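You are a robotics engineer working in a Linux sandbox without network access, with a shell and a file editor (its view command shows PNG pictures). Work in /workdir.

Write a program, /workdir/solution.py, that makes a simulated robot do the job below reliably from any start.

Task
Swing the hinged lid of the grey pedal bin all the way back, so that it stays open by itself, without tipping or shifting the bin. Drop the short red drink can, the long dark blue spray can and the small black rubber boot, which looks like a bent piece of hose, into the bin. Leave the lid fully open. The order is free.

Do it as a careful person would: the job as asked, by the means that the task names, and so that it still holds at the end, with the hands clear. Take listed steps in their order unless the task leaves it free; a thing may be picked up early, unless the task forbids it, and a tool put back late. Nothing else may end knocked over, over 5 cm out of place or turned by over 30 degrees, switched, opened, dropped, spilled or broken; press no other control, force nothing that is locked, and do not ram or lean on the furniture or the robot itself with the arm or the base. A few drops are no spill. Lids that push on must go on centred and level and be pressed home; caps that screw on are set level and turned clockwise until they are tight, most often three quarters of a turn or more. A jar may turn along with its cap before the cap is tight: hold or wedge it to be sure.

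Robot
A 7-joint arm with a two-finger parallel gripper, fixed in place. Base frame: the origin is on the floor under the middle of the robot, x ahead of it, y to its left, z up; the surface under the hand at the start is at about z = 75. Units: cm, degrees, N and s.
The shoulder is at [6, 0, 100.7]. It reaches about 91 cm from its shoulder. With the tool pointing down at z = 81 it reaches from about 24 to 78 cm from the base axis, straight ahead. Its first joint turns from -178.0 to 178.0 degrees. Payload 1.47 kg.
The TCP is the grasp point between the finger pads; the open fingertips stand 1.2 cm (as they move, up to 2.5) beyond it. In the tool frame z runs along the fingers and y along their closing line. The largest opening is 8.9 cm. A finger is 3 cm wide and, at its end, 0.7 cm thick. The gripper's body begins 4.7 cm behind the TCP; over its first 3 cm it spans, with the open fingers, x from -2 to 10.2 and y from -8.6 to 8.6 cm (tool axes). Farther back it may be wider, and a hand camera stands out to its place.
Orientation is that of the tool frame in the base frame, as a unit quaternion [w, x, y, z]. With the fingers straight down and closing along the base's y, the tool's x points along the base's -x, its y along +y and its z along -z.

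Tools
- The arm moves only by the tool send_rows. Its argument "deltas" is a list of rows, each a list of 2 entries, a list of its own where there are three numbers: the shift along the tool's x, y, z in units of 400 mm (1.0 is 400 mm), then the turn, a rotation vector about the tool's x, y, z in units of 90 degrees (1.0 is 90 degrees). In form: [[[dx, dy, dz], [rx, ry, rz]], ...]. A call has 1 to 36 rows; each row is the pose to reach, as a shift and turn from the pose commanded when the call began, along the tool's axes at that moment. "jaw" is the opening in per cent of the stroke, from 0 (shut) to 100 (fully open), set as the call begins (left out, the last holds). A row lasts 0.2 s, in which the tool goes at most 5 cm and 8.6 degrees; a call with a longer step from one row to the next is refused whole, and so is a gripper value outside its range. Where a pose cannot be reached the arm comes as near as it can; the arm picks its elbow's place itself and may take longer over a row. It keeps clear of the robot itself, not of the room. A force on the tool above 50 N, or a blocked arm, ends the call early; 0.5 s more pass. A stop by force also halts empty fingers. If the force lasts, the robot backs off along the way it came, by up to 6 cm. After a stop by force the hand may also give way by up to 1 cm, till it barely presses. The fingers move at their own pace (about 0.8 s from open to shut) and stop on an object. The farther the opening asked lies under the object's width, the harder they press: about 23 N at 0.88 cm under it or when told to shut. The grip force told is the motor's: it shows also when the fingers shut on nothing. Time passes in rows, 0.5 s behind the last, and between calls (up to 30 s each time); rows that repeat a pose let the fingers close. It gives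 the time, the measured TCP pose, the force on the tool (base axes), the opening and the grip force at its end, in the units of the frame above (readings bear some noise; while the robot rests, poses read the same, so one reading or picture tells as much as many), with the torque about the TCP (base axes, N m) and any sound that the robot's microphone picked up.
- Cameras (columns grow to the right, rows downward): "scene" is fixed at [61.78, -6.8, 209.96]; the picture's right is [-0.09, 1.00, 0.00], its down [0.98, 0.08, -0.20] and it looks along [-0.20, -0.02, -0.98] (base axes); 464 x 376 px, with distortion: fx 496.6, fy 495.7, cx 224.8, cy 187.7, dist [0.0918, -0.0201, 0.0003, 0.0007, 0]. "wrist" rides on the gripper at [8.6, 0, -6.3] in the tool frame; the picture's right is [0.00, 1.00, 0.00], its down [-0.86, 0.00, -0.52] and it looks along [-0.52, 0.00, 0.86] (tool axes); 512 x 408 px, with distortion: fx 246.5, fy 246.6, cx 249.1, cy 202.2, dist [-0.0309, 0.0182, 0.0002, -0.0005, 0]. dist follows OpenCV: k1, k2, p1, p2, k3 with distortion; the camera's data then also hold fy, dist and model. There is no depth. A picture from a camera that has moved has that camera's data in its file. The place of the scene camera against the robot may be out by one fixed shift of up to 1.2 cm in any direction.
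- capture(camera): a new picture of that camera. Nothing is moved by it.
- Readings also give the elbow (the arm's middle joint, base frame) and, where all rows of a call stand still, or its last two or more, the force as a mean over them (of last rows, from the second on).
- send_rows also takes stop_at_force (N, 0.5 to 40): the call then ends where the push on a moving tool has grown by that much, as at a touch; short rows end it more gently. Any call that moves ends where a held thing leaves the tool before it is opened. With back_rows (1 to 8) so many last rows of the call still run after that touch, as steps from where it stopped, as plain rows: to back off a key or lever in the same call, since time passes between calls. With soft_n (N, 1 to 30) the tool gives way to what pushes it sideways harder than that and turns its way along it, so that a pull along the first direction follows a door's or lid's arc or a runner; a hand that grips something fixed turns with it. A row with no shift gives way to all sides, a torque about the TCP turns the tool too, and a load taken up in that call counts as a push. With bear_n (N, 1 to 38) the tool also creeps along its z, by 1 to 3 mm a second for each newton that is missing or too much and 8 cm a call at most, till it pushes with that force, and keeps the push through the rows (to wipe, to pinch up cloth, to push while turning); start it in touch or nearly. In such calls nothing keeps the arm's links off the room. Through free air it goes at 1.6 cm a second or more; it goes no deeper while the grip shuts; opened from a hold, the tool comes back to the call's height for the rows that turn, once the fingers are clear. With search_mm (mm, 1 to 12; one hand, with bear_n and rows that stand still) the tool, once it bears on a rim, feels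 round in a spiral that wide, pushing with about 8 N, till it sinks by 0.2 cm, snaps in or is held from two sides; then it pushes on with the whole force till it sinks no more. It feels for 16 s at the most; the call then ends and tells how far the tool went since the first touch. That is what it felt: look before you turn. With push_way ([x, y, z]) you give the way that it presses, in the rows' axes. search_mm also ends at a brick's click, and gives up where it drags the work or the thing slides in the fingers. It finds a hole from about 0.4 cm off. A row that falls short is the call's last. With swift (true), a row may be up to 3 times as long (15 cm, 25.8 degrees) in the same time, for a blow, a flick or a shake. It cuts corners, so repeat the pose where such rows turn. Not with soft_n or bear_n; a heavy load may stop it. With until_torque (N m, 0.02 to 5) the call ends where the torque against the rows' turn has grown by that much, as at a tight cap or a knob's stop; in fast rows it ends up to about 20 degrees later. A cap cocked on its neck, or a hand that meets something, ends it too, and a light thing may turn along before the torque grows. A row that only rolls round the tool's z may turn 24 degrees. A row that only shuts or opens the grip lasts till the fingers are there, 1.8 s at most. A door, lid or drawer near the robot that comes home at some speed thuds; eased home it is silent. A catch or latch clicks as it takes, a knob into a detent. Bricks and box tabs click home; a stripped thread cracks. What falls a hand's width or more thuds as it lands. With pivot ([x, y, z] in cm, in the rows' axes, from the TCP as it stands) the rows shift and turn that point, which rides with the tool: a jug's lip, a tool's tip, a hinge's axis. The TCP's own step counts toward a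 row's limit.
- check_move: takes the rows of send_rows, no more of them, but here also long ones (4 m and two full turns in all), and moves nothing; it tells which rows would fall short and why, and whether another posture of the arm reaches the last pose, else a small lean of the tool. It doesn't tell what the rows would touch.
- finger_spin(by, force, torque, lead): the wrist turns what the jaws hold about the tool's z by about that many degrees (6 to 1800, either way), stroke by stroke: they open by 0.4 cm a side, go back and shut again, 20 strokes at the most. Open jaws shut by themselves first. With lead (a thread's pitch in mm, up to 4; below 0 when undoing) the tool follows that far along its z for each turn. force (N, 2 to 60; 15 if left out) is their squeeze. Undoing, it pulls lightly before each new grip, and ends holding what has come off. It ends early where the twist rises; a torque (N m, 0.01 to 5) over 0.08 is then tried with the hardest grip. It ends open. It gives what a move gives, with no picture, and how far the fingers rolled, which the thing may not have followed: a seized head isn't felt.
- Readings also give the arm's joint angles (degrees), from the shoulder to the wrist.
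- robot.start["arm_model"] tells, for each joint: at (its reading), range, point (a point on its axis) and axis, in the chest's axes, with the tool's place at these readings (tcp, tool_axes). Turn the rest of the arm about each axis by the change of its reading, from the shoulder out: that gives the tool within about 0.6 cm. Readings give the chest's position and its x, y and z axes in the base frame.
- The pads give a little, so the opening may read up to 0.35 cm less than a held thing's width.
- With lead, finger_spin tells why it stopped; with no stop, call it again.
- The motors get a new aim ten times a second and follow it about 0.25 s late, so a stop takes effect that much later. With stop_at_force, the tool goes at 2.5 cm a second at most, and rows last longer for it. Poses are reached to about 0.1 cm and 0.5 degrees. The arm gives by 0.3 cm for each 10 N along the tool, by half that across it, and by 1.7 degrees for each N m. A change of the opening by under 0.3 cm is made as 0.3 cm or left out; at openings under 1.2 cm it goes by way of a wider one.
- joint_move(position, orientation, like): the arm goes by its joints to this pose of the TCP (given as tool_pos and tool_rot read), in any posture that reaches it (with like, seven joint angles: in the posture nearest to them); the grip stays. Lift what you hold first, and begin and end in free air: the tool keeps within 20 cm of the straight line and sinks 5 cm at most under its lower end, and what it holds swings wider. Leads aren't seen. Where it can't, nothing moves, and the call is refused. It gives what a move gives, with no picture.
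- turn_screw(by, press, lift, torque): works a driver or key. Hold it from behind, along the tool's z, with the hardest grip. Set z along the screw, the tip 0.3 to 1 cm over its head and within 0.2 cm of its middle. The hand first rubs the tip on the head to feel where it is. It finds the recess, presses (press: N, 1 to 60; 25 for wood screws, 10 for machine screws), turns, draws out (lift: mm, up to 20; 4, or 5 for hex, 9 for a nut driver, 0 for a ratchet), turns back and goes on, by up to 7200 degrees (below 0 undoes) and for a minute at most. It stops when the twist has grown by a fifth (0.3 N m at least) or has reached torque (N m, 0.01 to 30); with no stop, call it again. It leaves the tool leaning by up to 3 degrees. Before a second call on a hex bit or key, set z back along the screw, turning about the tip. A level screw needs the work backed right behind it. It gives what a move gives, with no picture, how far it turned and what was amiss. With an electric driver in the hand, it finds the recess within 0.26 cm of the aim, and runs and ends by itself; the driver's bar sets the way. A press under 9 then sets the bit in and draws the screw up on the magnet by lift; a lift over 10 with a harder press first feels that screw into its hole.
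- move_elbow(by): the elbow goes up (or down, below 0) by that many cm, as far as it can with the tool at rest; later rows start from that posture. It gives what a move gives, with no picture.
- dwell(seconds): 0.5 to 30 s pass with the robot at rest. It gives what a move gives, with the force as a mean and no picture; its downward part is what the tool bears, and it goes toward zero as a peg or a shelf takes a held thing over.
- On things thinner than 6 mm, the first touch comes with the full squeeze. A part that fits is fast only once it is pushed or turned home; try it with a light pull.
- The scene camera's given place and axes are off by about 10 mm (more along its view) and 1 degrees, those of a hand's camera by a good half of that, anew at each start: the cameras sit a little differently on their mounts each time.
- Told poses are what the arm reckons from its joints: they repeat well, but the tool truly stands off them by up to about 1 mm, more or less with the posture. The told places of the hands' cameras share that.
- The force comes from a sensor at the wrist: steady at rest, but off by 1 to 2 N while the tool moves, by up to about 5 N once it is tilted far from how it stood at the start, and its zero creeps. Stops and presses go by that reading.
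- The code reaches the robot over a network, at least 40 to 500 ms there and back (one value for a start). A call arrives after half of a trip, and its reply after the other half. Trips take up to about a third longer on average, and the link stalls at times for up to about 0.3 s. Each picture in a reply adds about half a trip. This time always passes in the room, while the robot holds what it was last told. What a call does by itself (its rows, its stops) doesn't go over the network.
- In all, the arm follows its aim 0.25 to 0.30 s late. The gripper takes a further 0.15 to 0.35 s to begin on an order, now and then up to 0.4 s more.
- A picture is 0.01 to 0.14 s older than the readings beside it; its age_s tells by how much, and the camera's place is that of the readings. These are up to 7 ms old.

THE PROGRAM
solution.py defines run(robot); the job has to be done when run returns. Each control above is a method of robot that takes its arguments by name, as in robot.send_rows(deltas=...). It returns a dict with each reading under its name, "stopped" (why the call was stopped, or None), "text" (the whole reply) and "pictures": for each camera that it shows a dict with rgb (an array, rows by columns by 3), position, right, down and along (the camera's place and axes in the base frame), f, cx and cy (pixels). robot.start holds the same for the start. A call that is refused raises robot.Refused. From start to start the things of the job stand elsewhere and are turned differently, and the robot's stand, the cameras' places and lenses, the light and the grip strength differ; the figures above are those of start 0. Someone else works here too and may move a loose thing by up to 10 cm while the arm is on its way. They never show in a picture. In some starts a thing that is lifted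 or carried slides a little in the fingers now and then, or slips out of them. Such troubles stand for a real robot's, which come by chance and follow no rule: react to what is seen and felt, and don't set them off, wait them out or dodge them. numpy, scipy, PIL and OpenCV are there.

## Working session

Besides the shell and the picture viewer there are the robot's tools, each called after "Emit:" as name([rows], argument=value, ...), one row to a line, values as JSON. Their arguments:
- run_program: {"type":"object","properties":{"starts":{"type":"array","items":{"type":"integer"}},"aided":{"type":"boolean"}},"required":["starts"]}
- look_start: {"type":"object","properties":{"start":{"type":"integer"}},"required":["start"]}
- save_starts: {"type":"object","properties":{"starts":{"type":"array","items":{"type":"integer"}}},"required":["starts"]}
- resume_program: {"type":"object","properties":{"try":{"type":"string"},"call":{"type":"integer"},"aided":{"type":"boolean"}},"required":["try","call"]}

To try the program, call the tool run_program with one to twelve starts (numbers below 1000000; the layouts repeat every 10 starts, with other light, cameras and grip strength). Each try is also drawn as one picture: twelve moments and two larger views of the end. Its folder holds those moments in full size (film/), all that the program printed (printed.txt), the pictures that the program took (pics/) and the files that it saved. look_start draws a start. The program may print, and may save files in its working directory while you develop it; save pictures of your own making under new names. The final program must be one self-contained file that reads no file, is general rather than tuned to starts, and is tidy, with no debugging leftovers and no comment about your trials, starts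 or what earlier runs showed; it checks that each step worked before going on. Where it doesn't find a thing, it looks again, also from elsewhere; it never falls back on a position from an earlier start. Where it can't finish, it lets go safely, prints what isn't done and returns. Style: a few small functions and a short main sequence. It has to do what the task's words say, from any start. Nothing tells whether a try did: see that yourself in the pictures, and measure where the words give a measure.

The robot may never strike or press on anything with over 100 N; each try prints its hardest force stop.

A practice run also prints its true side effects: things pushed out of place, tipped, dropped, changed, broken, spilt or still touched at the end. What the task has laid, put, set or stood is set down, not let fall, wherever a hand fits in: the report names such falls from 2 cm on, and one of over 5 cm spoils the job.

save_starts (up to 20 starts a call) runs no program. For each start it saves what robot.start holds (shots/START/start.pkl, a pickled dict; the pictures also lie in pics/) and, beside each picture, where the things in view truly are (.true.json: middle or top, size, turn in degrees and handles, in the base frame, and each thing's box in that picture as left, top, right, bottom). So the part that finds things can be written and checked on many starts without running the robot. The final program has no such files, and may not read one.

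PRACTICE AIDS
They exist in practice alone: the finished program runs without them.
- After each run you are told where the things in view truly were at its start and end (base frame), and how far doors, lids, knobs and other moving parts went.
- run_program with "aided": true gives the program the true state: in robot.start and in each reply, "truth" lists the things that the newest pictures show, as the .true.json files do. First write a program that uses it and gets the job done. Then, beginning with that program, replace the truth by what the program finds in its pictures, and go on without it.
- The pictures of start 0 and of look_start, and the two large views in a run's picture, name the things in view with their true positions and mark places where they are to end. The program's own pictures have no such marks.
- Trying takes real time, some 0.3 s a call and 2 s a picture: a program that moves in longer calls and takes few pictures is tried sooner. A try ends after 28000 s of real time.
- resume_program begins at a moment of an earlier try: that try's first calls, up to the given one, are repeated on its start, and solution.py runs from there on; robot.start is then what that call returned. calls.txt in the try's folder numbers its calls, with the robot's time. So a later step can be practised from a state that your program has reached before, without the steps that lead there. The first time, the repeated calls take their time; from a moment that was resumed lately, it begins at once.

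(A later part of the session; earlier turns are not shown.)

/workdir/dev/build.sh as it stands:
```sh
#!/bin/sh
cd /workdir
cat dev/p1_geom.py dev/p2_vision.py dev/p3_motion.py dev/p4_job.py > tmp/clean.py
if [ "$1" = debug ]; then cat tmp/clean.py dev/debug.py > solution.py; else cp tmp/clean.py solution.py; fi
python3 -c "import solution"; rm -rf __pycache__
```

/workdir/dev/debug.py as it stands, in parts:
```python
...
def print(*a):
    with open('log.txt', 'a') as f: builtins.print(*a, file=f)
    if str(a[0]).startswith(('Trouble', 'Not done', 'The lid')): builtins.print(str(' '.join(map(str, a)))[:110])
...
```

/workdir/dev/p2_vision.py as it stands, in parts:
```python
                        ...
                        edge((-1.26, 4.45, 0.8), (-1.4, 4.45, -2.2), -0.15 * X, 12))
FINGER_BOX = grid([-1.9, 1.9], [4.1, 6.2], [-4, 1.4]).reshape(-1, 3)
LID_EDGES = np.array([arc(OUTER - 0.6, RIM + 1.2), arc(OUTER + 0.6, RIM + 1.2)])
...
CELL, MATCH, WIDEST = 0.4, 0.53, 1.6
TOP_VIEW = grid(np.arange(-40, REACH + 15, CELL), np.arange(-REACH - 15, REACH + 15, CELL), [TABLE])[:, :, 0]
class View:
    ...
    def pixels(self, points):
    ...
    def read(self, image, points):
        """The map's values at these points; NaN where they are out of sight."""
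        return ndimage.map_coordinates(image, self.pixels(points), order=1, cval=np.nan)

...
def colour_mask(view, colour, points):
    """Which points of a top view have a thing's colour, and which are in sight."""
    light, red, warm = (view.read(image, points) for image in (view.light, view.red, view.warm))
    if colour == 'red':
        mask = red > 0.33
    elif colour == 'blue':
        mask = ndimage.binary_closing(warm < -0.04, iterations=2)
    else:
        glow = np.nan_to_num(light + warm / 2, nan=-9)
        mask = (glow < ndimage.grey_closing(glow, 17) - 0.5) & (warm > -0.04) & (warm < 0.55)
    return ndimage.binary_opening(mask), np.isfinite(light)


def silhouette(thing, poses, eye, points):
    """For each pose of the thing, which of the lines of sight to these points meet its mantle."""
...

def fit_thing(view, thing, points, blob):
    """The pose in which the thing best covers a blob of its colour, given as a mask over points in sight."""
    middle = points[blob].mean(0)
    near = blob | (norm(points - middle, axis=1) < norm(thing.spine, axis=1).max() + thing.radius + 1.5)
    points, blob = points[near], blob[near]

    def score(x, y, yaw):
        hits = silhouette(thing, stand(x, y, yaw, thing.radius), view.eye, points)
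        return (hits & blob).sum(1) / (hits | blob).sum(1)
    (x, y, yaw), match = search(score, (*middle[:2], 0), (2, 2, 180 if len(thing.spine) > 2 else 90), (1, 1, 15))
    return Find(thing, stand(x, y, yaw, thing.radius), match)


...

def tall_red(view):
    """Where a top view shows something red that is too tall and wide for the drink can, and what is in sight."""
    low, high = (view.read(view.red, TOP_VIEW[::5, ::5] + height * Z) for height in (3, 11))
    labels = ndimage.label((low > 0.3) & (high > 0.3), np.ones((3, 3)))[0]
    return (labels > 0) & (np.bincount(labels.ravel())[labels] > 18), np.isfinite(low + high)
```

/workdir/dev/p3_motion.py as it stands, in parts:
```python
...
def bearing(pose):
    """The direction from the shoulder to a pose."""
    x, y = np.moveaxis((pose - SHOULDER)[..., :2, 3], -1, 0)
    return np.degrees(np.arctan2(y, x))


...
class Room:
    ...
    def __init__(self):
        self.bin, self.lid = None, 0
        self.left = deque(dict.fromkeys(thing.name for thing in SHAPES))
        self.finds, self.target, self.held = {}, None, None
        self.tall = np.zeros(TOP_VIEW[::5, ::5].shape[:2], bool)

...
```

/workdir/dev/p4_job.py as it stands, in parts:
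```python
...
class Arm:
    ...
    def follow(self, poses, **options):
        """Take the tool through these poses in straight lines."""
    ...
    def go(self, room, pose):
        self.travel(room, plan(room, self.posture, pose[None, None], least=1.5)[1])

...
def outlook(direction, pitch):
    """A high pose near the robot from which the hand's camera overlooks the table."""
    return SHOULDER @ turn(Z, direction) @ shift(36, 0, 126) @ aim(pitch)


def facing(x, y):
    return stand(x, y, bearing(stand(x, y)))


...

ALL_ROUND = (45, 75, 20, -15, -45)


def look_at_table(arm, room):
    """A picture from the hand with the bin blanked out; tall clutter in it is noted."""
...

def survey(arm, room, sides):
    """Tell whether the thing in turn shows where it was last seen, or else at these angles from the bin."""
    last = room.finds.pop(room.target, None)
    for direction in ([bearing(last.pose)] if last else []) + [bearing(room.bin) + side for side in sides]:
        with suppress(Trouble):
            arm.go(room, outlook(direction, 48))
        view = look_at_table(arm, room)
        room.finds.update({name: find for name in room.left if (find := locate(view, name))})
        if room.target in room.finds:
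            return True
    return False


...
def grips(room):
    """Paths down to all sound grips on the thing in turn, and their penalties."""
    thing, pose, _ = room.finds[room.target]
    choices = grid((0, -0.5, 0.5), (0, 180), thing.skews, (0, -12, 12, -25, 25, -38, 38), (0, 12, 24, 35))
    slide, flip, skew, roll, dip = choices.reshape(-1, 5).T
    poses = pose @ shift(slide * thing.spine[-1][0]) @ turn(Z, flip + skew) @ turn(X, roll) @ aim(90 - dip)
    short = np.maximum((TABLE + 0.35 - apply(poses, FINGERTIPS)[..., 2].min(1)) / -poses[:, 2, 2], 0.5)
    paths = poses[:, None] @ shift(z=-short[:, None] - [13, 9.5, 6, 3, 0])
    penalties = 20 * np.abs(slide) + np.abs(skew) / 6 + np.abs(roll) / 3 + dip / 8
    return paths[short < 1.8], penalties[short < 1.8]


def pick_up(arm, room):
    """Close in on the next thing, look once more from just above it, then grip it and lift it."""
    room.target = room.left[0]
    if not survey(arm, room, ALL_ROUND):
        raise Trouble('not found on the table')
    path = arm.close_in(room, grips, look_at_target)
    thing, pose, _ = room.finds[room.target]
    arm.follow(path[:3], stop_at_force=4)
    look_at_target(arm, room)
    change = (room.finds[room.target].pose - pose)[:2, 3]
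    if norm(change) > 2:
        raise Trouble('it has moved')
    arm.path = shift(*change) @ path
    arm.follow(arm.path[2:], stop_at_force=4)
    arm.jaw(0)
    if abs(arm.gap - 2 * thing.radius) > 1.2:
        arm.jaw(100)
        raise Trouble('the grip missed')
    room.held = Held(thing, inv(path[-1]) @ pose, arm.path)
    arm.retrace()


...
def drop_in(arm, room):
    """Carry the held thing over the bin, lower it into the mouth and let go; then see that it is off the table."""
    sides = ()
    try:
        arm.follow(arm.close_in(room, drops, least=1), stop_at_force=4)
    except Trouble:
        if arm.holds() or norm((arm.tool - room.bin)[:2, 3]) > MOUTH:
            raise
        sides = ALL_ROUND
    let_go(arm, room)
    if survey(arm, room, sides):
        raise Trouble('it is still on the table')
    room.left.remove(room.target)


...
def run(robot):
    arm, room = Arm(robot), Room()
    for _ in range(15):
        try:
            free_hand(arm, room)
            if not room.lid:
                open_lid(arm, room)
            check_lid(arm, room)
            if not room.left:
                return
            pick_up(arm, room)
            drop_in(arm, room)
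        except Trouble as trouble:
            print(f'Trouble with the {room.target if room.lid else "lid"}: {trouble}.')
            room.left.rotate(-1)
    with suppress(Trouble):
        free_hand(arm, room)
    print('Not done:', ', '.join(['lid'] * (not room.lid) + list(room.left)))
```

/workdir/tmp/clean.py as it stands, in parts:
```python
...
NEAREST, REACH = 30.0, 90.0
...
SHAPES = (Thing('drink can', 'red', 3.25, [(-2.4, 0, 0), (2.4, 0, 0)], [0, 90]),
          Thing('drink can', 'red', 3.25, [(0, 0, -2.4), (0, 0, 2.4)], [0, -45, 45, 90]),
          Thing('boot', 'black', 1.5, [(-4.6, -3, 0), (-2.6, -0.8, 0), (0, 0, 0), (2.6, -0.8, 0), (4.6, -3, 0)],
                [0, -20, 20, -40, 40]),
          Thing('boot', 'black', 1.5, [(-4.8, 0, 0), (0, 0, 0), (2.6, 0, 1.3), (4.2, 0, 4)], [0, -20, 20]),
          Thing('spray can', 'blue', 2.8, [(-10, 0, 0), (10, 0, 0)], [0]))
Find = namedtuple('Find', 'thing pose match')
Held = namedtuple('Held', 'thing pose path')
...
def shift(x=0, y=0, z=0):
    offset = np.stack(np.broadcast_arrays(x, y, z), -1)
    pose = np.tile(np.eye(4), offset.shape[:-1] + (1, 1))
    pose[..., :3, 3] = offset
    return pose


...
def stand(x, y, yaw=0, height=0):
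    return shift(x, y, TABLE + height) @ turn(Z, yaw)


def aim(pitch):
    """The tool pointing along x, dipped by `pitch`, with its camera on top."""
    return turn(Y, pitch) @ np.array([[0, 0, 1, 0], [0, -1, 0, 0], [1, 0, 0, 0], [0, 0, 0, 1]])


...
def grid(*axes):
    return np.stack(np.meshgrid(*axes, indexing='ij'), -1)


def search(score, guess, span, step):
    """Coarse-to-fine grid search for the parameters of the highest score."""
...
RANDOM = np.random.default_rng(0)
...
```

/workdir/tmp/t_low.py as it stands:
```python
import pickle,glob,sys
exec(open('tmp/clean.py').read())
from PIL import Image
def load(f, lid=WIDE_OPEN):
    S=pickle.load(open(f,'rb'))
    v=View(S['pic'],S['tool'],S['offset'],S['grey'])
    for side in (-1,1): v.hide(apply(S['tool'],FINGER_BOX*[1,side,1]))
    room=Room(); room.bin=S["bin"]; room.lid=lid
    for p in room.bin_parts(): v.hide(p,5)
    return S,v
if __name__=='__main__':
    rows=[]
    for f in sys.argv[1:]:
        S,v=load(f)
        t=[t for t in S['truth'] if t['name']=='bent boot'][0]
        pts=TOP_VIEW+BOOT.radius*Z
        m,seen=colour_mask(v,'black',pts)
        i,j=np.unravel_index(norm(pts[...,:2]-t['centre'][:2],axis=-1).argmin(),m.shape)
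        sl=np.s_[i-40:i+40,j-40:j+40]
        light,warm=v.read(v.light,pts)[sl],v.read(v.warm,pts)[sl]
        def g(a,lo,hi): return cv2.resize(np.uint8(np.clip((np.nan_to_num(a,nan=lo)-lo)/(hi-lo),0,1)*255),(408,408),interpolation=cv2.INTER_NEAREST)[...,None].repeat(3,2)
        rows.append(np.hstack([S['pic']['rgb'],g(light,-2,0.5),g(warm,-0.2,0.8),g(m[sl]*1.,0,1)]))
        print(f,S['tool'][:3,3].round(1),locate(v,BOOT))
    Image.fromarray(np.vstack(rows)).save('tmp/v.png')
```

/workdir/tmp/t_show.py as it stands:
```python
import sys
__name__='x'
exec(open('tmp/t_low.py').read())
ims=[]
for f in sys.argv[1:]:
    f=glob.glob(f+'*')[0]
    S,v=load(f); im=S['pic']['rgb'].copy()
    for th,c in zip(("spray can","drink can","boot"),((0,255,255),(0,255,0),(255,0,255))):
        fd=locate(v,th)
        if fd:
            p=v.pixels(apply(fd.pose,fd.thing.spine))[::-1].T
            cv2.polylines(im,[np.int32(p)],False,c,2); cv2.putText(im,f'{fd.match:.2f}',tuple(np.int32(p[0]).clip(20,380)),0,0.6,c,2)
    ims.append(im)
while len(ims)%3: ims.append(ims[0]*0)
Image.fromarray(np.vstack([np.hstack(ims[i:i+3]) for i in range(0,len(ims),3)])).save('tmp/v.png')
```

View /workdir/tmp/v.png

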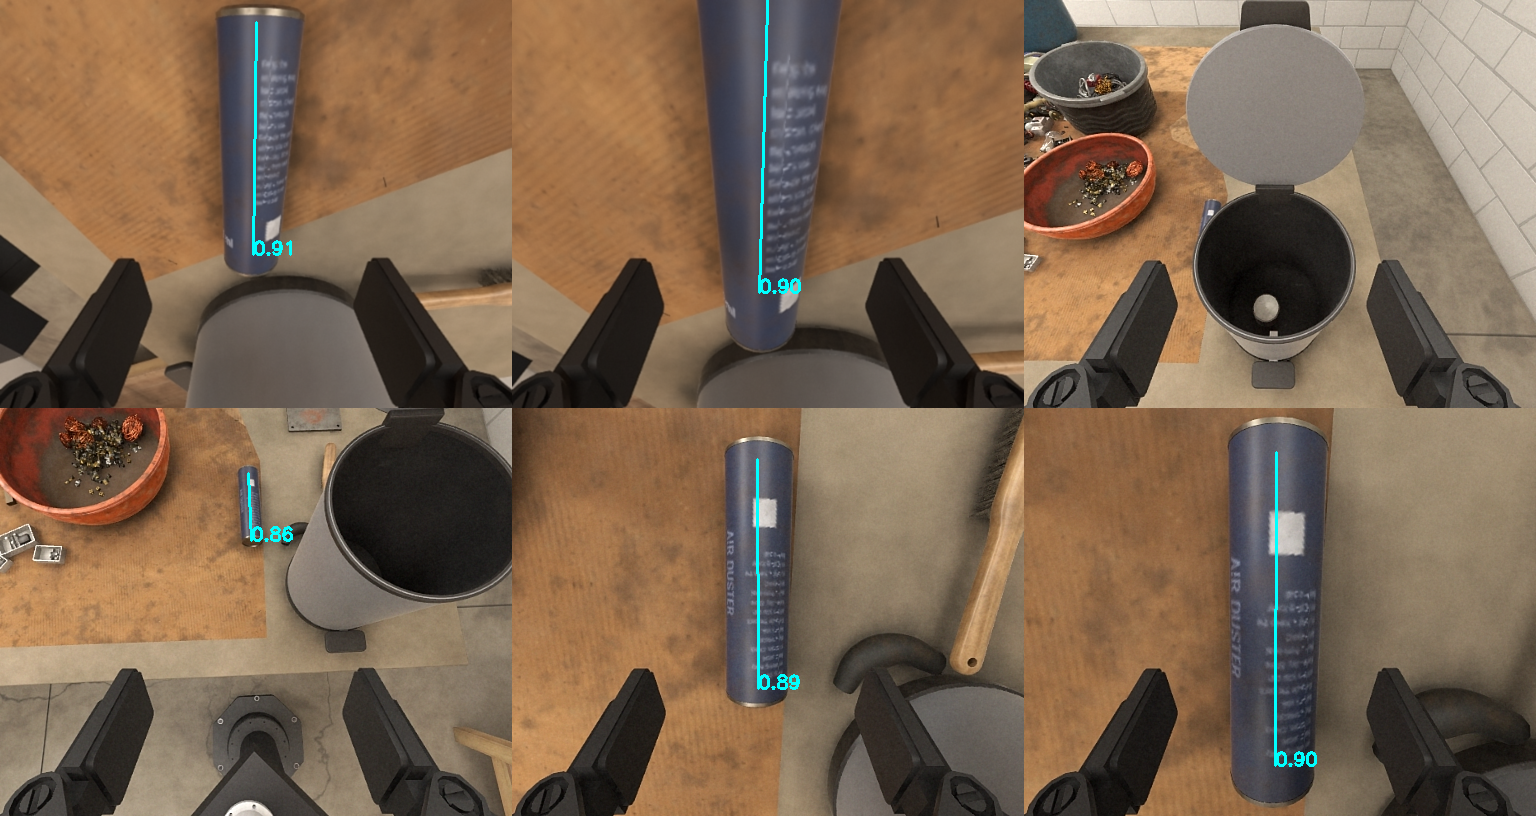

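```bash
cd /workdir && python3 - <<'E'
def sub(f, a, b):
    s=open(f).read(); assert s.count(a)==1,(f,a,s.count(a)); open(f,'w').write(s.replace(a,b))
f='dev/p2_vision.py'
sub(f,'''        glow = np.nan_to_num(light + warm / 2, nan=-9)
        mask = (glow < ndimage.grey_closing(glow, 17) - 0.5) & (warm > -0.04) & (warm < 0.55)
    return ndimage.binary_opening(mask), np.isfinite(light)
''','''        glow = light + warm / 2
        brightest = ndimage.maximum_filter(np.where(seen, glow, -np.inf), 17)
        ground = ndimage.minimum_filter(np.where(seen, brightest, np.inf), 17)
        mask = (glow < ground - 0.5) & (warm > -0.04) & (warm < 0.55)
    return ndimage.binary_opening(mask), seen
''')
sub(f,'''    if colour == 'red':
''','''    seen = np.isfinite(light)
    if colour == 'red':
''')
s=open(f).read()
a=s.index('def fit_thing'); b=s.index('def tall_red')
s=s[:a]+'''def fit_thing(view, thing, points, blob, last):
    """The pose in which the thing best covers a blob of its colour; poses far from its last one count for less."""
    middle, length = points[blob].mean(0), norm(thing.spine, axis=1).max()
    span = max(2, length // 2)
    near = blob | (norm(points - middle, axis=1) < length + thing.radius + span)
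    points, blob = points[near], blob[near]

    def score(x, y, yaw):
        poses = stand(x, y, yaw, thing.radius)
        hits = silhouette(thing, poses, view.eye, points)
        doubt = norm((poses - last.pose)[:, :2, 3], axis=1) / 50 if last else 0
        return (hits & blob).sum(1) / (hits | blob).sum(1) - doubt
    (x, y, yaw), match = search(score, (*middle[:2], 0), (span, span, 180 if len(thing.spine) > 2 else 90), (1, 1, 15))
    return Find(thing, stand(x, y, yaw, thing.radius), match)


def blobs(view, thing):
    """The points in sight, and a mask over them for each patch of the thing's colour and size within reach."""
    points = TOP_VIEW + thing.radius * Z
    mask, seen = colour_mask(view, thing.colour, points)
    points, labels = points[seen], ndimage.label(mask)[0][seen]
    size = 2 * thing.radius * norm(np.diff(thing.spine, axis=0), axis=1).sum() / CELL ** 2
    areas = np.bincount(labels)
    for label in np.flatnonzero((areas > 0.4 * size) & (areas < 4 * size)):
        if NEAREST < norm(points[labels == label, :2].mean(0)) < REACH:
            yield points, labels == label


def locate(view, name, last=None):
    """The best match for a thing, or None."""
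    finds = [fit_thing(view, thing, *blob, last) for thing in SHAPES if thing.name == name for blob in blobs(view, thing)]
    return max((find for find in finds if find.match > MATCH), key=lambda find: find.match, default=None)


'''+s[b:]
open(f,'w').write(s)
sub('dev/p3_motion.py','''        self.finds, self.target, self.held = {}, None, None
''','''        self.finds, self.tried, self.target, self.held = {}, [], None, None
''')
f='dev/p4_job.py'
sub(f,'''ALL_ROUND = (45, 75, 20, -15, -45)


''','''def viewpoints(room):
    """Poses that between them show the table and the foot of the bin all round."""
    afar = [outlook(bearing(room.bin) + side, 48) for side in (45, 75, 15, -30)]
    return afar + [facing(*room.bin[:2, 3]) @ shift(x, y, 32) @ aim(60) for y in (29, -29) for x in (-10, 8)]


''')
sub(f,'''def survey(arm, room, sides):
    """Tell whether the thing in turn shows where it was last seen, or else at these angles from the bin."""
    last = room.finds.pop(room.target, None)
    for direction in ([bearing(last.pose)] if last else []) + [bearing(room.bin) + side for side in sides]:
        with suppress(Trouble):
            arm.go(room, outlook(direction, 48))
''','''def survey(arm, room, poses):
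    """Tell whether the thing in turn shows where it was last seen, or else from one of these poses."""
    last = room.finds.pop(room.target, None)
    for pose in ([outlook(bearing(last.pose), 48)] if last else []) + poses:
        with suppress(Trouble):
            arm.go(room, pose)
''')
sub(f,'if not survey(arm, room, ALL_ROUND):','if not survey(arm, room, viewpoints(room)):')
sub(f,'    sides = ()\n','    elsewhere = []\n')
sub(f,'        sides = ALL_ROUND\n','        elsewhere = viewpoints(room)\n')
sub(f,'    if survey(arm, room, sides):','    if survey(arm, room, elsewhere):')
sub(f,'''    return paths[short < 1.8], penalties[short < 1.8]
''','''    for failed in room.tried:
        penalties += 8 * (norm((paths[:, -1] - failed) * [1, 1, 1, 0.2], axis=(1, 2)) < 0.5)
    return paths[short < 1.8], penalties[short < 1.8]
''')
sub(f,'''    """Paths down to all sound grips on the thing in turn, and their penalties."""''','''    """Paths down to all sound grips on the thing in turn, and their penalties; those that have failed rank lower."""''')
sub(f,'''    thing, pose, _ = room.finds[room.target]
    arm.follow(path[:3], stop_at_force=4)
''','''    thing, pose, _ = room.finds[room.target]
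    room.tried.append(path[-1])
    arm.follow(path[:3], stop_at_force=4)
''')
sub(f,'''    room.held = Held(thing, inv(path[-1]) @ pose, arm.path)
''','''    room.held = Held(thing, inv(room.tried.pop()) @ pose, arm.path)
''')
sub(f,'for _ in range(15):','for _ in range(20):')
E
dev/build.sh debug; cat > tmp/t_snaps.py <<'E'
import sys,time
__name__='x'
exec(open('tmp/t_low.py').read())
names={'spray can':'spray can','drink can':'drink can','boot':'bent boot'}
for d in sys.argv[1:]:
    seen=set()
    for f in sorted(glob.glob(d+'/snap*look_at_table.pkl'),key=lambda f:int(f.split('_')[-5])):
        S,v=load(f)
        key=(tuple(S['tool'][:3,3].round()),str([t['centre'] for t in S['truth'] if t['name'] in names.values()]))
        if key in seen: continue
        seen.add(key); o=[]; t0=time.time()
        low=S['tool'][2,3]<100
        for th in names:
            t=[t for t in S['truth'] if t['name']==names[th]]
            c=np.array(t[0]['centre']) if t else None
            inbin=t and norm(c[:2]-S['bin'][:2,3])<12
            near=t and norm(c[:2]-S['tool'][:2,3])<9
            if low and not near: continue
            fd=locate(v,th,Find(0,shift(*c),0) if low else None)
            if t and not inbin:
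                p=v.pixels(c[None])[:,0]
                if fd is None: o.append(f"{th[:5]}:MISS{'!!!' if low else ''}@{p.round().astype(int)}")
                else:
                    e=fd.pose[:2,3]-c[:2]-(fd.pose[:2,1]*1.8 if fd.thing==SHAPES[2] else 0)
                    o.append(f"{th[:5]}:{fd.match:.2f}/{norm(e):.1f}{' shape'+str(SHAPES.index(fd.thing)) if SHAPES.index(fd.thing) in (1,3) else ''}{' WRONG' if norm(e)>2 else ''}")
            elif fd is not None: o.append(f"{th[:5]}:FALSE {fd.match:.2f} {fd.pose[:2,3].round()}")
        print(f[5:24],f"z={S['tool'][2,3]:.0f} {time.time()-t0:.1f}s",*o,flush=True)
E
(python3 tmp/t_snaps.py runs/011_start* runs/012_start2[0-4] > tmp/s1.txt & python3 tmp/t_snaps.py runs/012_start2[5-9] runs/013* > tmp/s2.txt; wait); cat tmp/s1.txt tmp/s2.txt > tmp/snaps.txt; grep -c . tmp/snaps.txt; grep "FALSE\|WRONG\|MISS\|shape" tmp/snaps.txt
```

```text
460
011_start1/snap_09_ z=126 0.8s drink:0.92/0.6 boot:0.60/3.5 shape3 WRONG
011_start10/snap_34 z=126 0.3s boot:MISS@[294 417]
011_start10/snap_43 z=126 0.3s boot:MISS@[301 422]
011_start6/snap_05_ z=126 1.8s spray:0.82/0.6 drink:0.92/0.9 boot:0.74/1.2 shape3
011_start6/snap_09_ z=126 1.0s drink:0.93/0.8 boot:0.73/1.5 shape3
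011_start6/snap_10_ z=126 1.1s drink:0.93/0.9 boot:0.74/1.3 shape3
011_start6/snap_14_ z=126 0.9s boot:0.73/1.5 shape3
012_start23/snap_08 z=126 0.5s drink:0.93/0.8 boot:MISS@[247 158]
012_start24/snap_09 z=126 1.4s drink:0.92/0.3 boot:0.87/89.5 WRONG
012_start26/snap_05 z=126 2.6s spray:0.81/0.2 drink:0.94/0.6 boot:0.76/1.1 shape3
012_start26/snap_08 z=126 1.4s drink:0.94/0.7 boot:0.74/1.0 shape3
012_start27/snap_19 z=126 0.6s boot:0.79/0.6 shape3
012_start27/snap_20 z=91 1.4s boot:0.78/0.5 shape3
012_start27/snap_25 z=126 1.2s boot:0.83/0.4 shape3
013_start32/snap_10 z=126 1.8s spray:0.82/0.3 boot:0.76/1.7 shape3
013_start34/snap_20 z=126 0.4s boot:MISS@[176 419]
013_start34/snap_21 z=126 0.4s boot:MISS@[169 410]
013_start34/snap_22 z=126 0.4s boot:MISS@[284 525]
013_start34/snap_24 z=126 0.3s boot:MISS@[146 134]
013_start34/snap_25 z=126 0.4s boot:MISS@[236   8]
013_start36/snap_05 z=126 1.9s spray:0.79/0.0 drink:0.94/0.6 boot:0.71/0.9 shape3
013_start36/snap_09 z=126 2.4s spray:0.79/0.0 drink:0.95/0.4 boot:0.71/1.1 shape3
013_start36/snap_21 z=126 1.8s spray:0.82/0.3 boot:0.74/2.7 shape3 WRONG
```

```bash
cd /workdir && python3 tmp/t_show.py runs/012_start24/snap_09 runs/012_start23/snap_08 runs/013_start36/snap_21; cat > tmp/t_by.py <<'E'
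import sys
__name__='x'
exec(open('tmp/t_low.py').read())
for n in (16,17):
    S,v=load(glob.glob(f'runs/013_start34/snap_{n}*')[0]); f=locate(v,'boot'); print(f and (f.pose[:2,3],f.match,SHAPES.index(f.thing)))
E
python3 tmp/t_by.py
```

```text
(array([ 43.57122302, -63.73908873]), np.float64(0.8175675675675675), 2)
None
```

View /workdir/tmp/v.png

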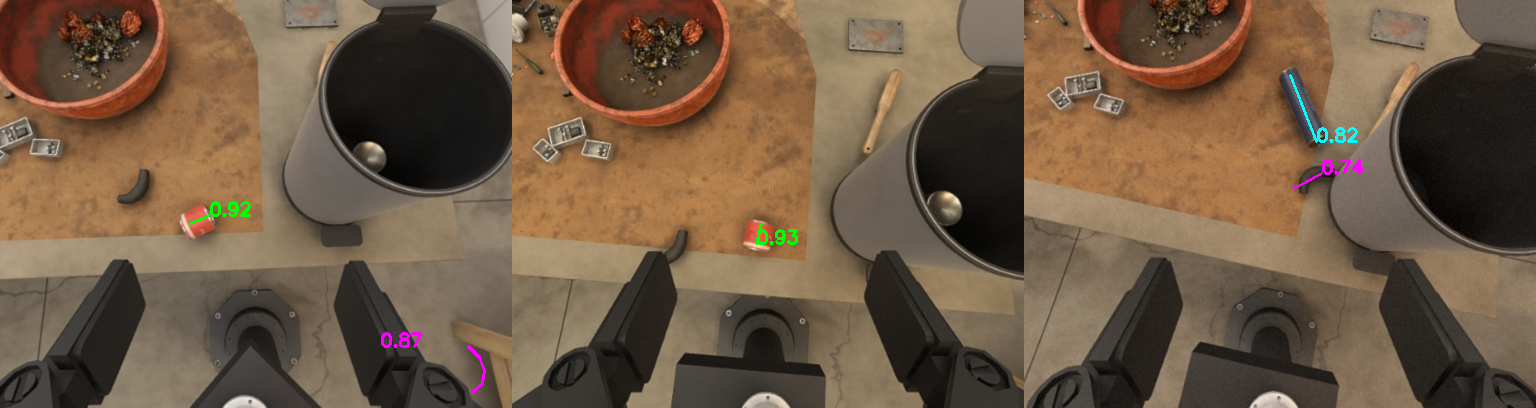

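```bash
cd /workdir && python3 - <<'E'
def sub(f, a, b):
    s=open(f).read(); assert s.count(a)==1,(f,a,s.count(a)); open(f,'w').write(s.replace(a,b))
sub('dev/p2_vision.py','FINGER_BOX = grid([-1.9, 1.9], [4.1, 6.2], [-4, 1.4]).reshape(-1, 3)','FINGER_BOX = grid([-1.9, 1.9], [4.1, 6, 8, 10, 13], [-4.5, -2, 1.4]).reshape(-1, 3)')
sub('dev/p4_job.py','outlook(bearing(room.bin) + side, 48) for side','outlook(bearing(room.bin) + side + RANDOM.uniform(-8, 8), 48) for side')
E
dev/build.sh debug; (python3 tmp/t_snaps.py runs/011_start* runs/012_start2[0-4] > tmp/s1.txt & python3 tmp/t_snaps.py runs/012_start2[5-9] runs/013* > tmp/s2.txt; wait); cat tmp/s1.txt tmp/s2.txt > tmp/snaps.txt; grep -c . tmp/snaps.txt; grep "FALSE\|WRONG\|MISS" tmp/snaps.txt;  grep "z=[89][0-9] " tmp/snaps.txt | grep -o "[a-z]*:[0-9.]*/[0-9.]*" | awk -F'[:/]' '{n[$1]++; if(!($1 in m)||$2<m[$1])m[$1]=$2; if($3>e[$1])e[$1]=$3} END{for(k in n)print k,n[k],m[k],e[k]}'; grep -n "Trouble with the boot: the held" -B3 runs/013_start34/log.txt | head -2; grep -n " 159.0 s\|161.9 s\|164.0 s" runs/013_start34/calls.txt
```

```text
460
011_start1/snap_09_ z=126 1.1s drink:0.92/0.6 boot:0.60/3.5 shape3 WRONG
011_start10/snap_34 z=126 0.2s boot:MISS@[294 417]
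011_start10/snap_43 z=126 0.3s boot:MISS@[301 422]
012_start23/snap_08 z=126 0.4s drink:0.93/0.8 boot:MISS@[247 158]
013_start34/snap_20 z=126 0.5s boot:MISS@[176 419]
013_start34/snap_21 z=126 0.4s boot:MISS@[169 410]
013_start34/snap_22 z=126 0.4s boot:MISS@[284 525]
013_start34/snap_24 z=126 0.4s boot:MISS@[146 134]
013_start34/snap_25 z=126 0.4s boot:MISS@[236   8]
013_start36/snap_21 z=126 1.3s spray:0.82/0.3 boot:0.74/2.7 shape3 WRONG
drink 67 0.77 0.7
spray 90 0.73 0.7
boot 83 0.66 0.8
104-   joint t=157.4 p=[ 51.  -34.2 108.6] q=[-29   3  -8  99  -2  61  37] dq=3.4 F=[0.3, 0.0, -0.3] T=[0.0, 0.04, 0.0] gap=2.64 stop=None 
105-   joint t=159.0 p=[ 36.8 -46.3 122. ] q=[-37  -8 -17  98  -3  56  18] dq=5.4 F=[0.6, 0.3, 0.1] T=[-0.03, 0.08, -0.05] gap=0.0 stop=the held thing left the tool; the commanded pose is now the measured one ['heard: thud', 'stopped: the held thing left the tool; the commanded pose is now the measured one']
86:86 159.0 s joint_move
87:87 161.9 s send_rows
88:88 164.0 s send_rows
```

Emit:
run_program(starts=[30,34,42,43,44,45,46,47,48,49], aided=true)

```text
start 30: the program ran to its end; ended at 236 s after 109 calls; force stops 0; side effects: none; picture: runs/014_start30/film.png
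truly, at the start (base frame, cm): pedal bin lid middle [59.9, -25.0, 111.3], turned to -0.0 degrees (shut 0.0, open 94.0); drink can middle [41.4, 12.1, 78.2], turned 74.0 degrees; bent boot middle [53.3, 11.2, 76.4], turned 128.0 degrees; spray can middle [65.7, 19.2, 77.8], turned 73.0 degrees
truly, at the end (base frame, cm): pedal bin lid middle [74.8, -25.0, 122.4], turned to 94.0 degrees (shut 0.0, open 94.0); drink can middle [53.6, -22.6, 80.7], turned 132.0 degrees; waste bin top [60.0, -25.0, 77.4], turned -90.0 degrees; bent boot middle [59.6, -21.8, 78.8], turned -88.0 degrees; spray can middle [64.9, -28.9, 89.3], turned -60.0 degrees
truly, parts that move: pedal bin lid turns from 0 (shut) to 94 (open) degrees: -0 at the start, -0 to 94 on the way, 94 at the end; pedal turns from 0 (shut) to 6 (open) degrees: -0 at the start, -0 to -0 on the way, -0 at the end

start 34: the program ran to its end; ended at 351 s after 212 calls; force stops 0; side effects: none; picture: runs/014_start34/film.png
truly, at the start (base frame, cm): pedal bin lid middle [28.2, -56.5, 111.3], turned to -0.0 degrees (shut 0.0, open 94.0); drink can middle [44.8, -25.6, 78.2], turned -111.0 degrees; bent boot middle [63.1, -20.9, 76.4], turned 111.0 degrees; spray can middle [58.1, -57.2, 77.8], turned 136.0 degrees
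truly, at the end (base frame, cm): pedal bin lid middle [38.7, -67.0, 122.4], turned to 94.0 degrees (shut 0.0, open 94.0); drink can middle [28.6, -64.1, 80.5], turned -84.0 degrees; bent boot middle [51.4, -63.0, 76.4], turned 88.0 degrees; spray can middle [30.2, -59.3, 87.5], turned 117.0 degrees
truly, parts that move: pedal bin lid turns from 0 (shut) to 94 (open) degrees: -0 at the start, -0 to 94 on the way, 94 at the end; pedal turns from 0 (shut) to 6 (open) degrees: -0 at the start, -0 to -0 on the way, -0 at the end
Trouble with the boot: the held thing left the tool; the commanded pose is now the measured one.
Trouble with the boot: the arm cannot get there freely.
Trouble with the boot: the arm cannot get there freely.
Trouble with the boot: the arm cannot get there freely.
Trouble with the boot: the arm cannot get there freely.
Trouble with the boot: the arm cannot get there freely.
Trouble with the boot: the arm cannot get there freely.
Trouble with the boot: the arm cannot get there freely.
Trouble with the boot: the arm cannot get there freely.
Trouble with the boot: the arm cannot get there freely.
Trouble with the boot: the arm cannot get there freely.
Trouble with the boot: the arm cannot get there freely.
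Trouble with the boot: the arm cannot get there freely.
Trouble with the boot: the arm cannot get there freely.
Trouble with the boot: the arm cannot get there freely.
Trouble with the boot: the arm cannot get there freely.
Trouble with the boot: the arm cannot get there freely.
Trouble with the boot: the arm cannot get there freely.
Not done: boot

start 42: the program ran to its end; ended at 205 s after 114 calls; force stops 0; side effects: none; picture: runs/014_start42/film.png
truly, at the start (base frame, cm): pedal bin lid middle [59.9, -20.0, 111.3], turned to -0.0 degrees (shut 0.0, open 94.0); drink can middle [45.4, 18.0, 78.2], turned 58.0 degrees; bent boot middle [61.2, 28.7, 76.4], turned 95.0 degrees; spray can middle [71.3, 0.0, 77.8], turned 164.0 degrees
truly, at the end (base frame, cm): pedal bin lid middle [74.8, -20.0, 122.4], turned to 94.0 degrees (shut 0.0, open 94.0); drink can middle [55.5, -26.3, 80.6], turned -33.0 degrees; bent boot middle [67.2, -15.1, 79.5], turned 138.0 degrees; spray can middle [57.5, -20.6, 86.6], turned 53.0 degrees
truly, parts that move: pedal bin lid turns from 0 (shut) to 94 (open) degrees: -0 at the start, -0 to 94 on the way, 94 at the end; pedal turns from 0 (shut) to 6 (open) degrees: -0 at the start, -0 to -0 on the way, -0 at the end

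start 43: the program ran to its end; ended at 212 s after 104 calls; force stops 0; side effects: none; picture: runs/014_start43/film.png
truly, at the start (base frame, cm): pedal bin lid middle [54.9, -25.0, 111.3], turned to -0.0 degrees (shut 0.0, open 94.0); drink can middle [46.9, 4.8, 78.2], turned -8.0 degrees; bent boot middle [42.6, 25.6, 76.4], turned 153.0 degrees; spray can middle [71.0, 5.7, 77.8], turned 178.0 degrees
truly, at the end (base frame, cm): pedal bin lid middle [69.8, -25.0, 122.4], turned to 94.0 degrees (shut 0.0, open 94.0); drink can middle [50.7, -31.0, 80.6], turned -17.0 degrees; waste bin top [55.0, -25.0, 77.4], turned -90.0 degrees; bent boot middle [56.4, -30.7, 78.8], turned -80.0 degrees; spray can middle [52.2, -24.6, 87.7], turned -1.0 degrees
truly, parts that move: pedal bin lid turns from 0 (shut) to 94 (open) degrees: -0 at the start, -0 to 94 on the way, 94 at the end; pedal turns from 0 (shut) to 6 (open) degrees: -0 at the start, -0 to -0 on the way, -0 at the end

start 44: the program ran to its end; ended at 236 s after 136 calls; force stops 0; side effects: none; picture: runs/014_start44/film.png
truly, at the start (base frame, cm): pedal bin lid middle [28.2, -56.5, 111.3], turned to -0.0 degrees (shut 0.0, open 94.0); drink can middle [44.8, -25.6, 78.2], turned -111.0 degrees; bent boot middle [63.1, -20.9, 76.4], turned 111.0 degrees; spray can middle [58.1, -57.2, 77.8], turned 136.0 degrees
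truly, at the end (base frame, cm): pedal bin lid middle [38.7, -67.0, 122.4], turned to 94.0 degrees (shut 0.0, open 94.0); drink can middle [22.6, -51.5, 80.7], turned -75.0 degrees; bent boot middle [33.4, -63.9, 79.3], turned 23.0 degrees; spray can middle [30.4, -59.3, 87.5], turned 121.0 degrees
truly, parts that move: pedal bin lid turns from 0 (shut) to 94 (open) degrees: -0 at the start, -0 to 94 on the way, 94 at the end; pedal turns from 0 (shut) to 6 (open) degrees: -0 at the start, -0 to -0 on the way, -0 at the end
Trouble with the drink can: no longer where it was seen.

start 45: the program ran to its end; ended at 196 s after 109 calls; force stops 0; side effects: none; picture: runs/014_start45/film.png
truly, at the start (base frame, cm): pedal bin lid middle [59.9, -20.0, 111.3], turned to -0.0 degrees (shut 0.0, open 94.0); drink can middle [46.0, 0.1, 78.2], turned -178.0 degrees; bent boot middle [52.1, 44.3, 76.4], turned 113.0 degrees; spray can middle [64.9, 22.6, 77.8], turned -72.0 degrees
truly, at the end (base frame, cm): pedal bin lid middle [74.8, -20.0, 122.4], turned to 94.0 degrees (shut 0.0, open 94.0); drink can middle [52.3, -18.4, 80.6], turned -102.0 degrees; bent boot middle [60.6, -15.7, 78.8], turned 92.0 degrees; spray can middle [63.1, -19.7, 89.2], turned 169.0 degrees
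truly, parts that move: pedal bin lid turns from 0 (shut) to 94 (open) degrees: -0 at the start, -0 to 94 on the way, 94 at the end; pedal turns from 0 (shut) to 6 (open) degrees: -0 at the start, -0 to -0 on the way, -0 at the end

start 46: the program ran to its end; ended at 219 s after 111 calls; force stops 0; side effects: none; picture: runs/014_start46/film.png
truly, at the start (base frame, cm): pedal bin lid middle [59.9, -15.0, 111.3], turned to -0.0 degrees (shut 0.0, open 94.0); drink can middle [57.4, 13.2, 78.2], turned 36.0 degrees; bent boot middle [65.5, 41.4, 76.4], turned -178.0 degrees; spray can middle [80.0, 10.3, 77.8], turned -148.0 degrees
truly, at the end (base frame, cm): pedal bin lid middle [74.8, -15.0, 122.4], turned to 94.0 degrees (shut 0.0, open 94.0); drink can middle [66.5, -17.7, 80.6], turned -20.0 degrees; bent boot middle [53.9, -13.9, 78.8], turned 20.0 degrees; spray can middle [62.8, -17.1, 88.3], turned 161.0 degrees
truly, parts that move: pedal bin lid turns from 0 (shut) to 94 (open) degrees: -0 at the start, -0 to 94 on the way, 94 at the end; pedal turns from 0 (shut) to 6 (open) degrees: -0 at the start, -0 to -0 on the way, -0 at the end

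start 47: the program ran to its end; ended at 266 s after 145 calls; force stops 0; side effects: none; picture: runs/014_start47/film.png
truly, at the start (base frame, cm): pedal bin lid middle [59.9, -20.0, 111.3], turned to -0.0 degrees (shut 0.0, open 94.0); drink can middle [71.6, 2.0, 78.2], turned 78.0 degrees; bent boot middle [45.4, 28.5, 76.4], turned -83.0 degrees; spray can middle [59.1, 15.6, 77.8], turned -169.0 degrees
truly, at the end (base frame, cm): pedal bin lid middle [74.8, -20.0, 122.4], turned to 94.0 degrees (shut 0.0, open 94.0); drink can middle [67.5, -22.0, 80.6], turned -18.0 degrees; bent boot middle [54.0, -16.3, 78.8], turned 3.0 degrees; spray can middle [63.6, -20.1, 87.6], turned -173.0 degrees
truly, parts that move: pedal bin lid turns from 0 (shut) to 94 (open) degrees: -0 at the start, -0 to 94 on the way, 94 at the end; pedal turns from 0 (shut) to 6 (open) degrees: -0 at the start, -0 to -0 on the way, -0 at the end
Trouble with the drink can: no longer where it was seen.
Trouble with the spray can: the held thing left the tool; the commanded pose is now the measured one.

start 48: the program ran to its end; ended at 245 s after 107 calls; force stops 0; side effects: none; picture: runs/014_start48/film.png
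truly, at the start (base frame, cm): pedal bin lid middle [56.5, 21.1, 111.3], turned to -0.0 degrees (shut 0.0, open 94.0); drink can middle [31.1, 23.6, 78.2], turned -104.0 degrees; bent boot middle [18.6, 38.2, 76.4], turned -72.0 degrees; spray can middle [25.7, 54.7, 77.8], turned -52.0 degrees
truly, at the end (base frame, cm): pedal bin lid middle [67.0, 31.7, 122.4], turned to 94.0 degrees (shut 0.0, open 94.0); drink can middle [54.7, 28.7, 80.6], turned -167.0 degrees; bent boot middle [54.5, 17.5, 78.9], turned -94.0 degrees; spray can middle [61.0, 21.0, 88.3], turned -177.0 degrees
truly, parts that move: pedal bin lid turns from 0 (shut) to 94 (open) degrees: -0 at the start, -0 to 94 on the way, 94 at the end; pedal turns from 0 (shut) to 6 (open) degrees: -0 at the start, -0 to -0 on the way, -0 at the end

start 49: the program ran to its end; ended at 201 s after 114 calls; force stops 0; side effects: none; picture: runs/014_start49/film.png
truly, at the start (base frame, cm): pedal bin lid middle [60.0, 24.7, 111.3], turned to -0.0 degrees (shut 0.0, open 94.0); drink can middle [44.8, 38.0, 78.2], turned 71.0 degrees; bent boot middle [27.9, 55.7, 76.4], turned -82.0 degrees; spray can middle [62.2, 51.9, 77.8], turned 41.0 degrees
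truly, at the end (base frame, cm): pedal bin lid middle [70.6, 35.2, 122.4], turned to 94.0 degrees (shut 0.0, open 94.0); drink can middle [63.9, 30.9, 80.6], turned -14.0 degrees; waste bin top [60.1, 24.7, 77.4], turned -45.0 degrees; bent boot middle [65.0, 21.2, 78.8], turned 124.0 degrees; spray can middle [61.3, 22.3, 82.6], turned 25.0 degrees
truly, parts that move: pedal bin lid turns from 0 (shut) to 94 (open) degrees: -0 at the start, -0 to 94 on the way, 94 at the end; pedal turns from 0 (shut) to 6 (open) degrees: -0 at the start, -0 to -0 on the way, -0 at the end
```

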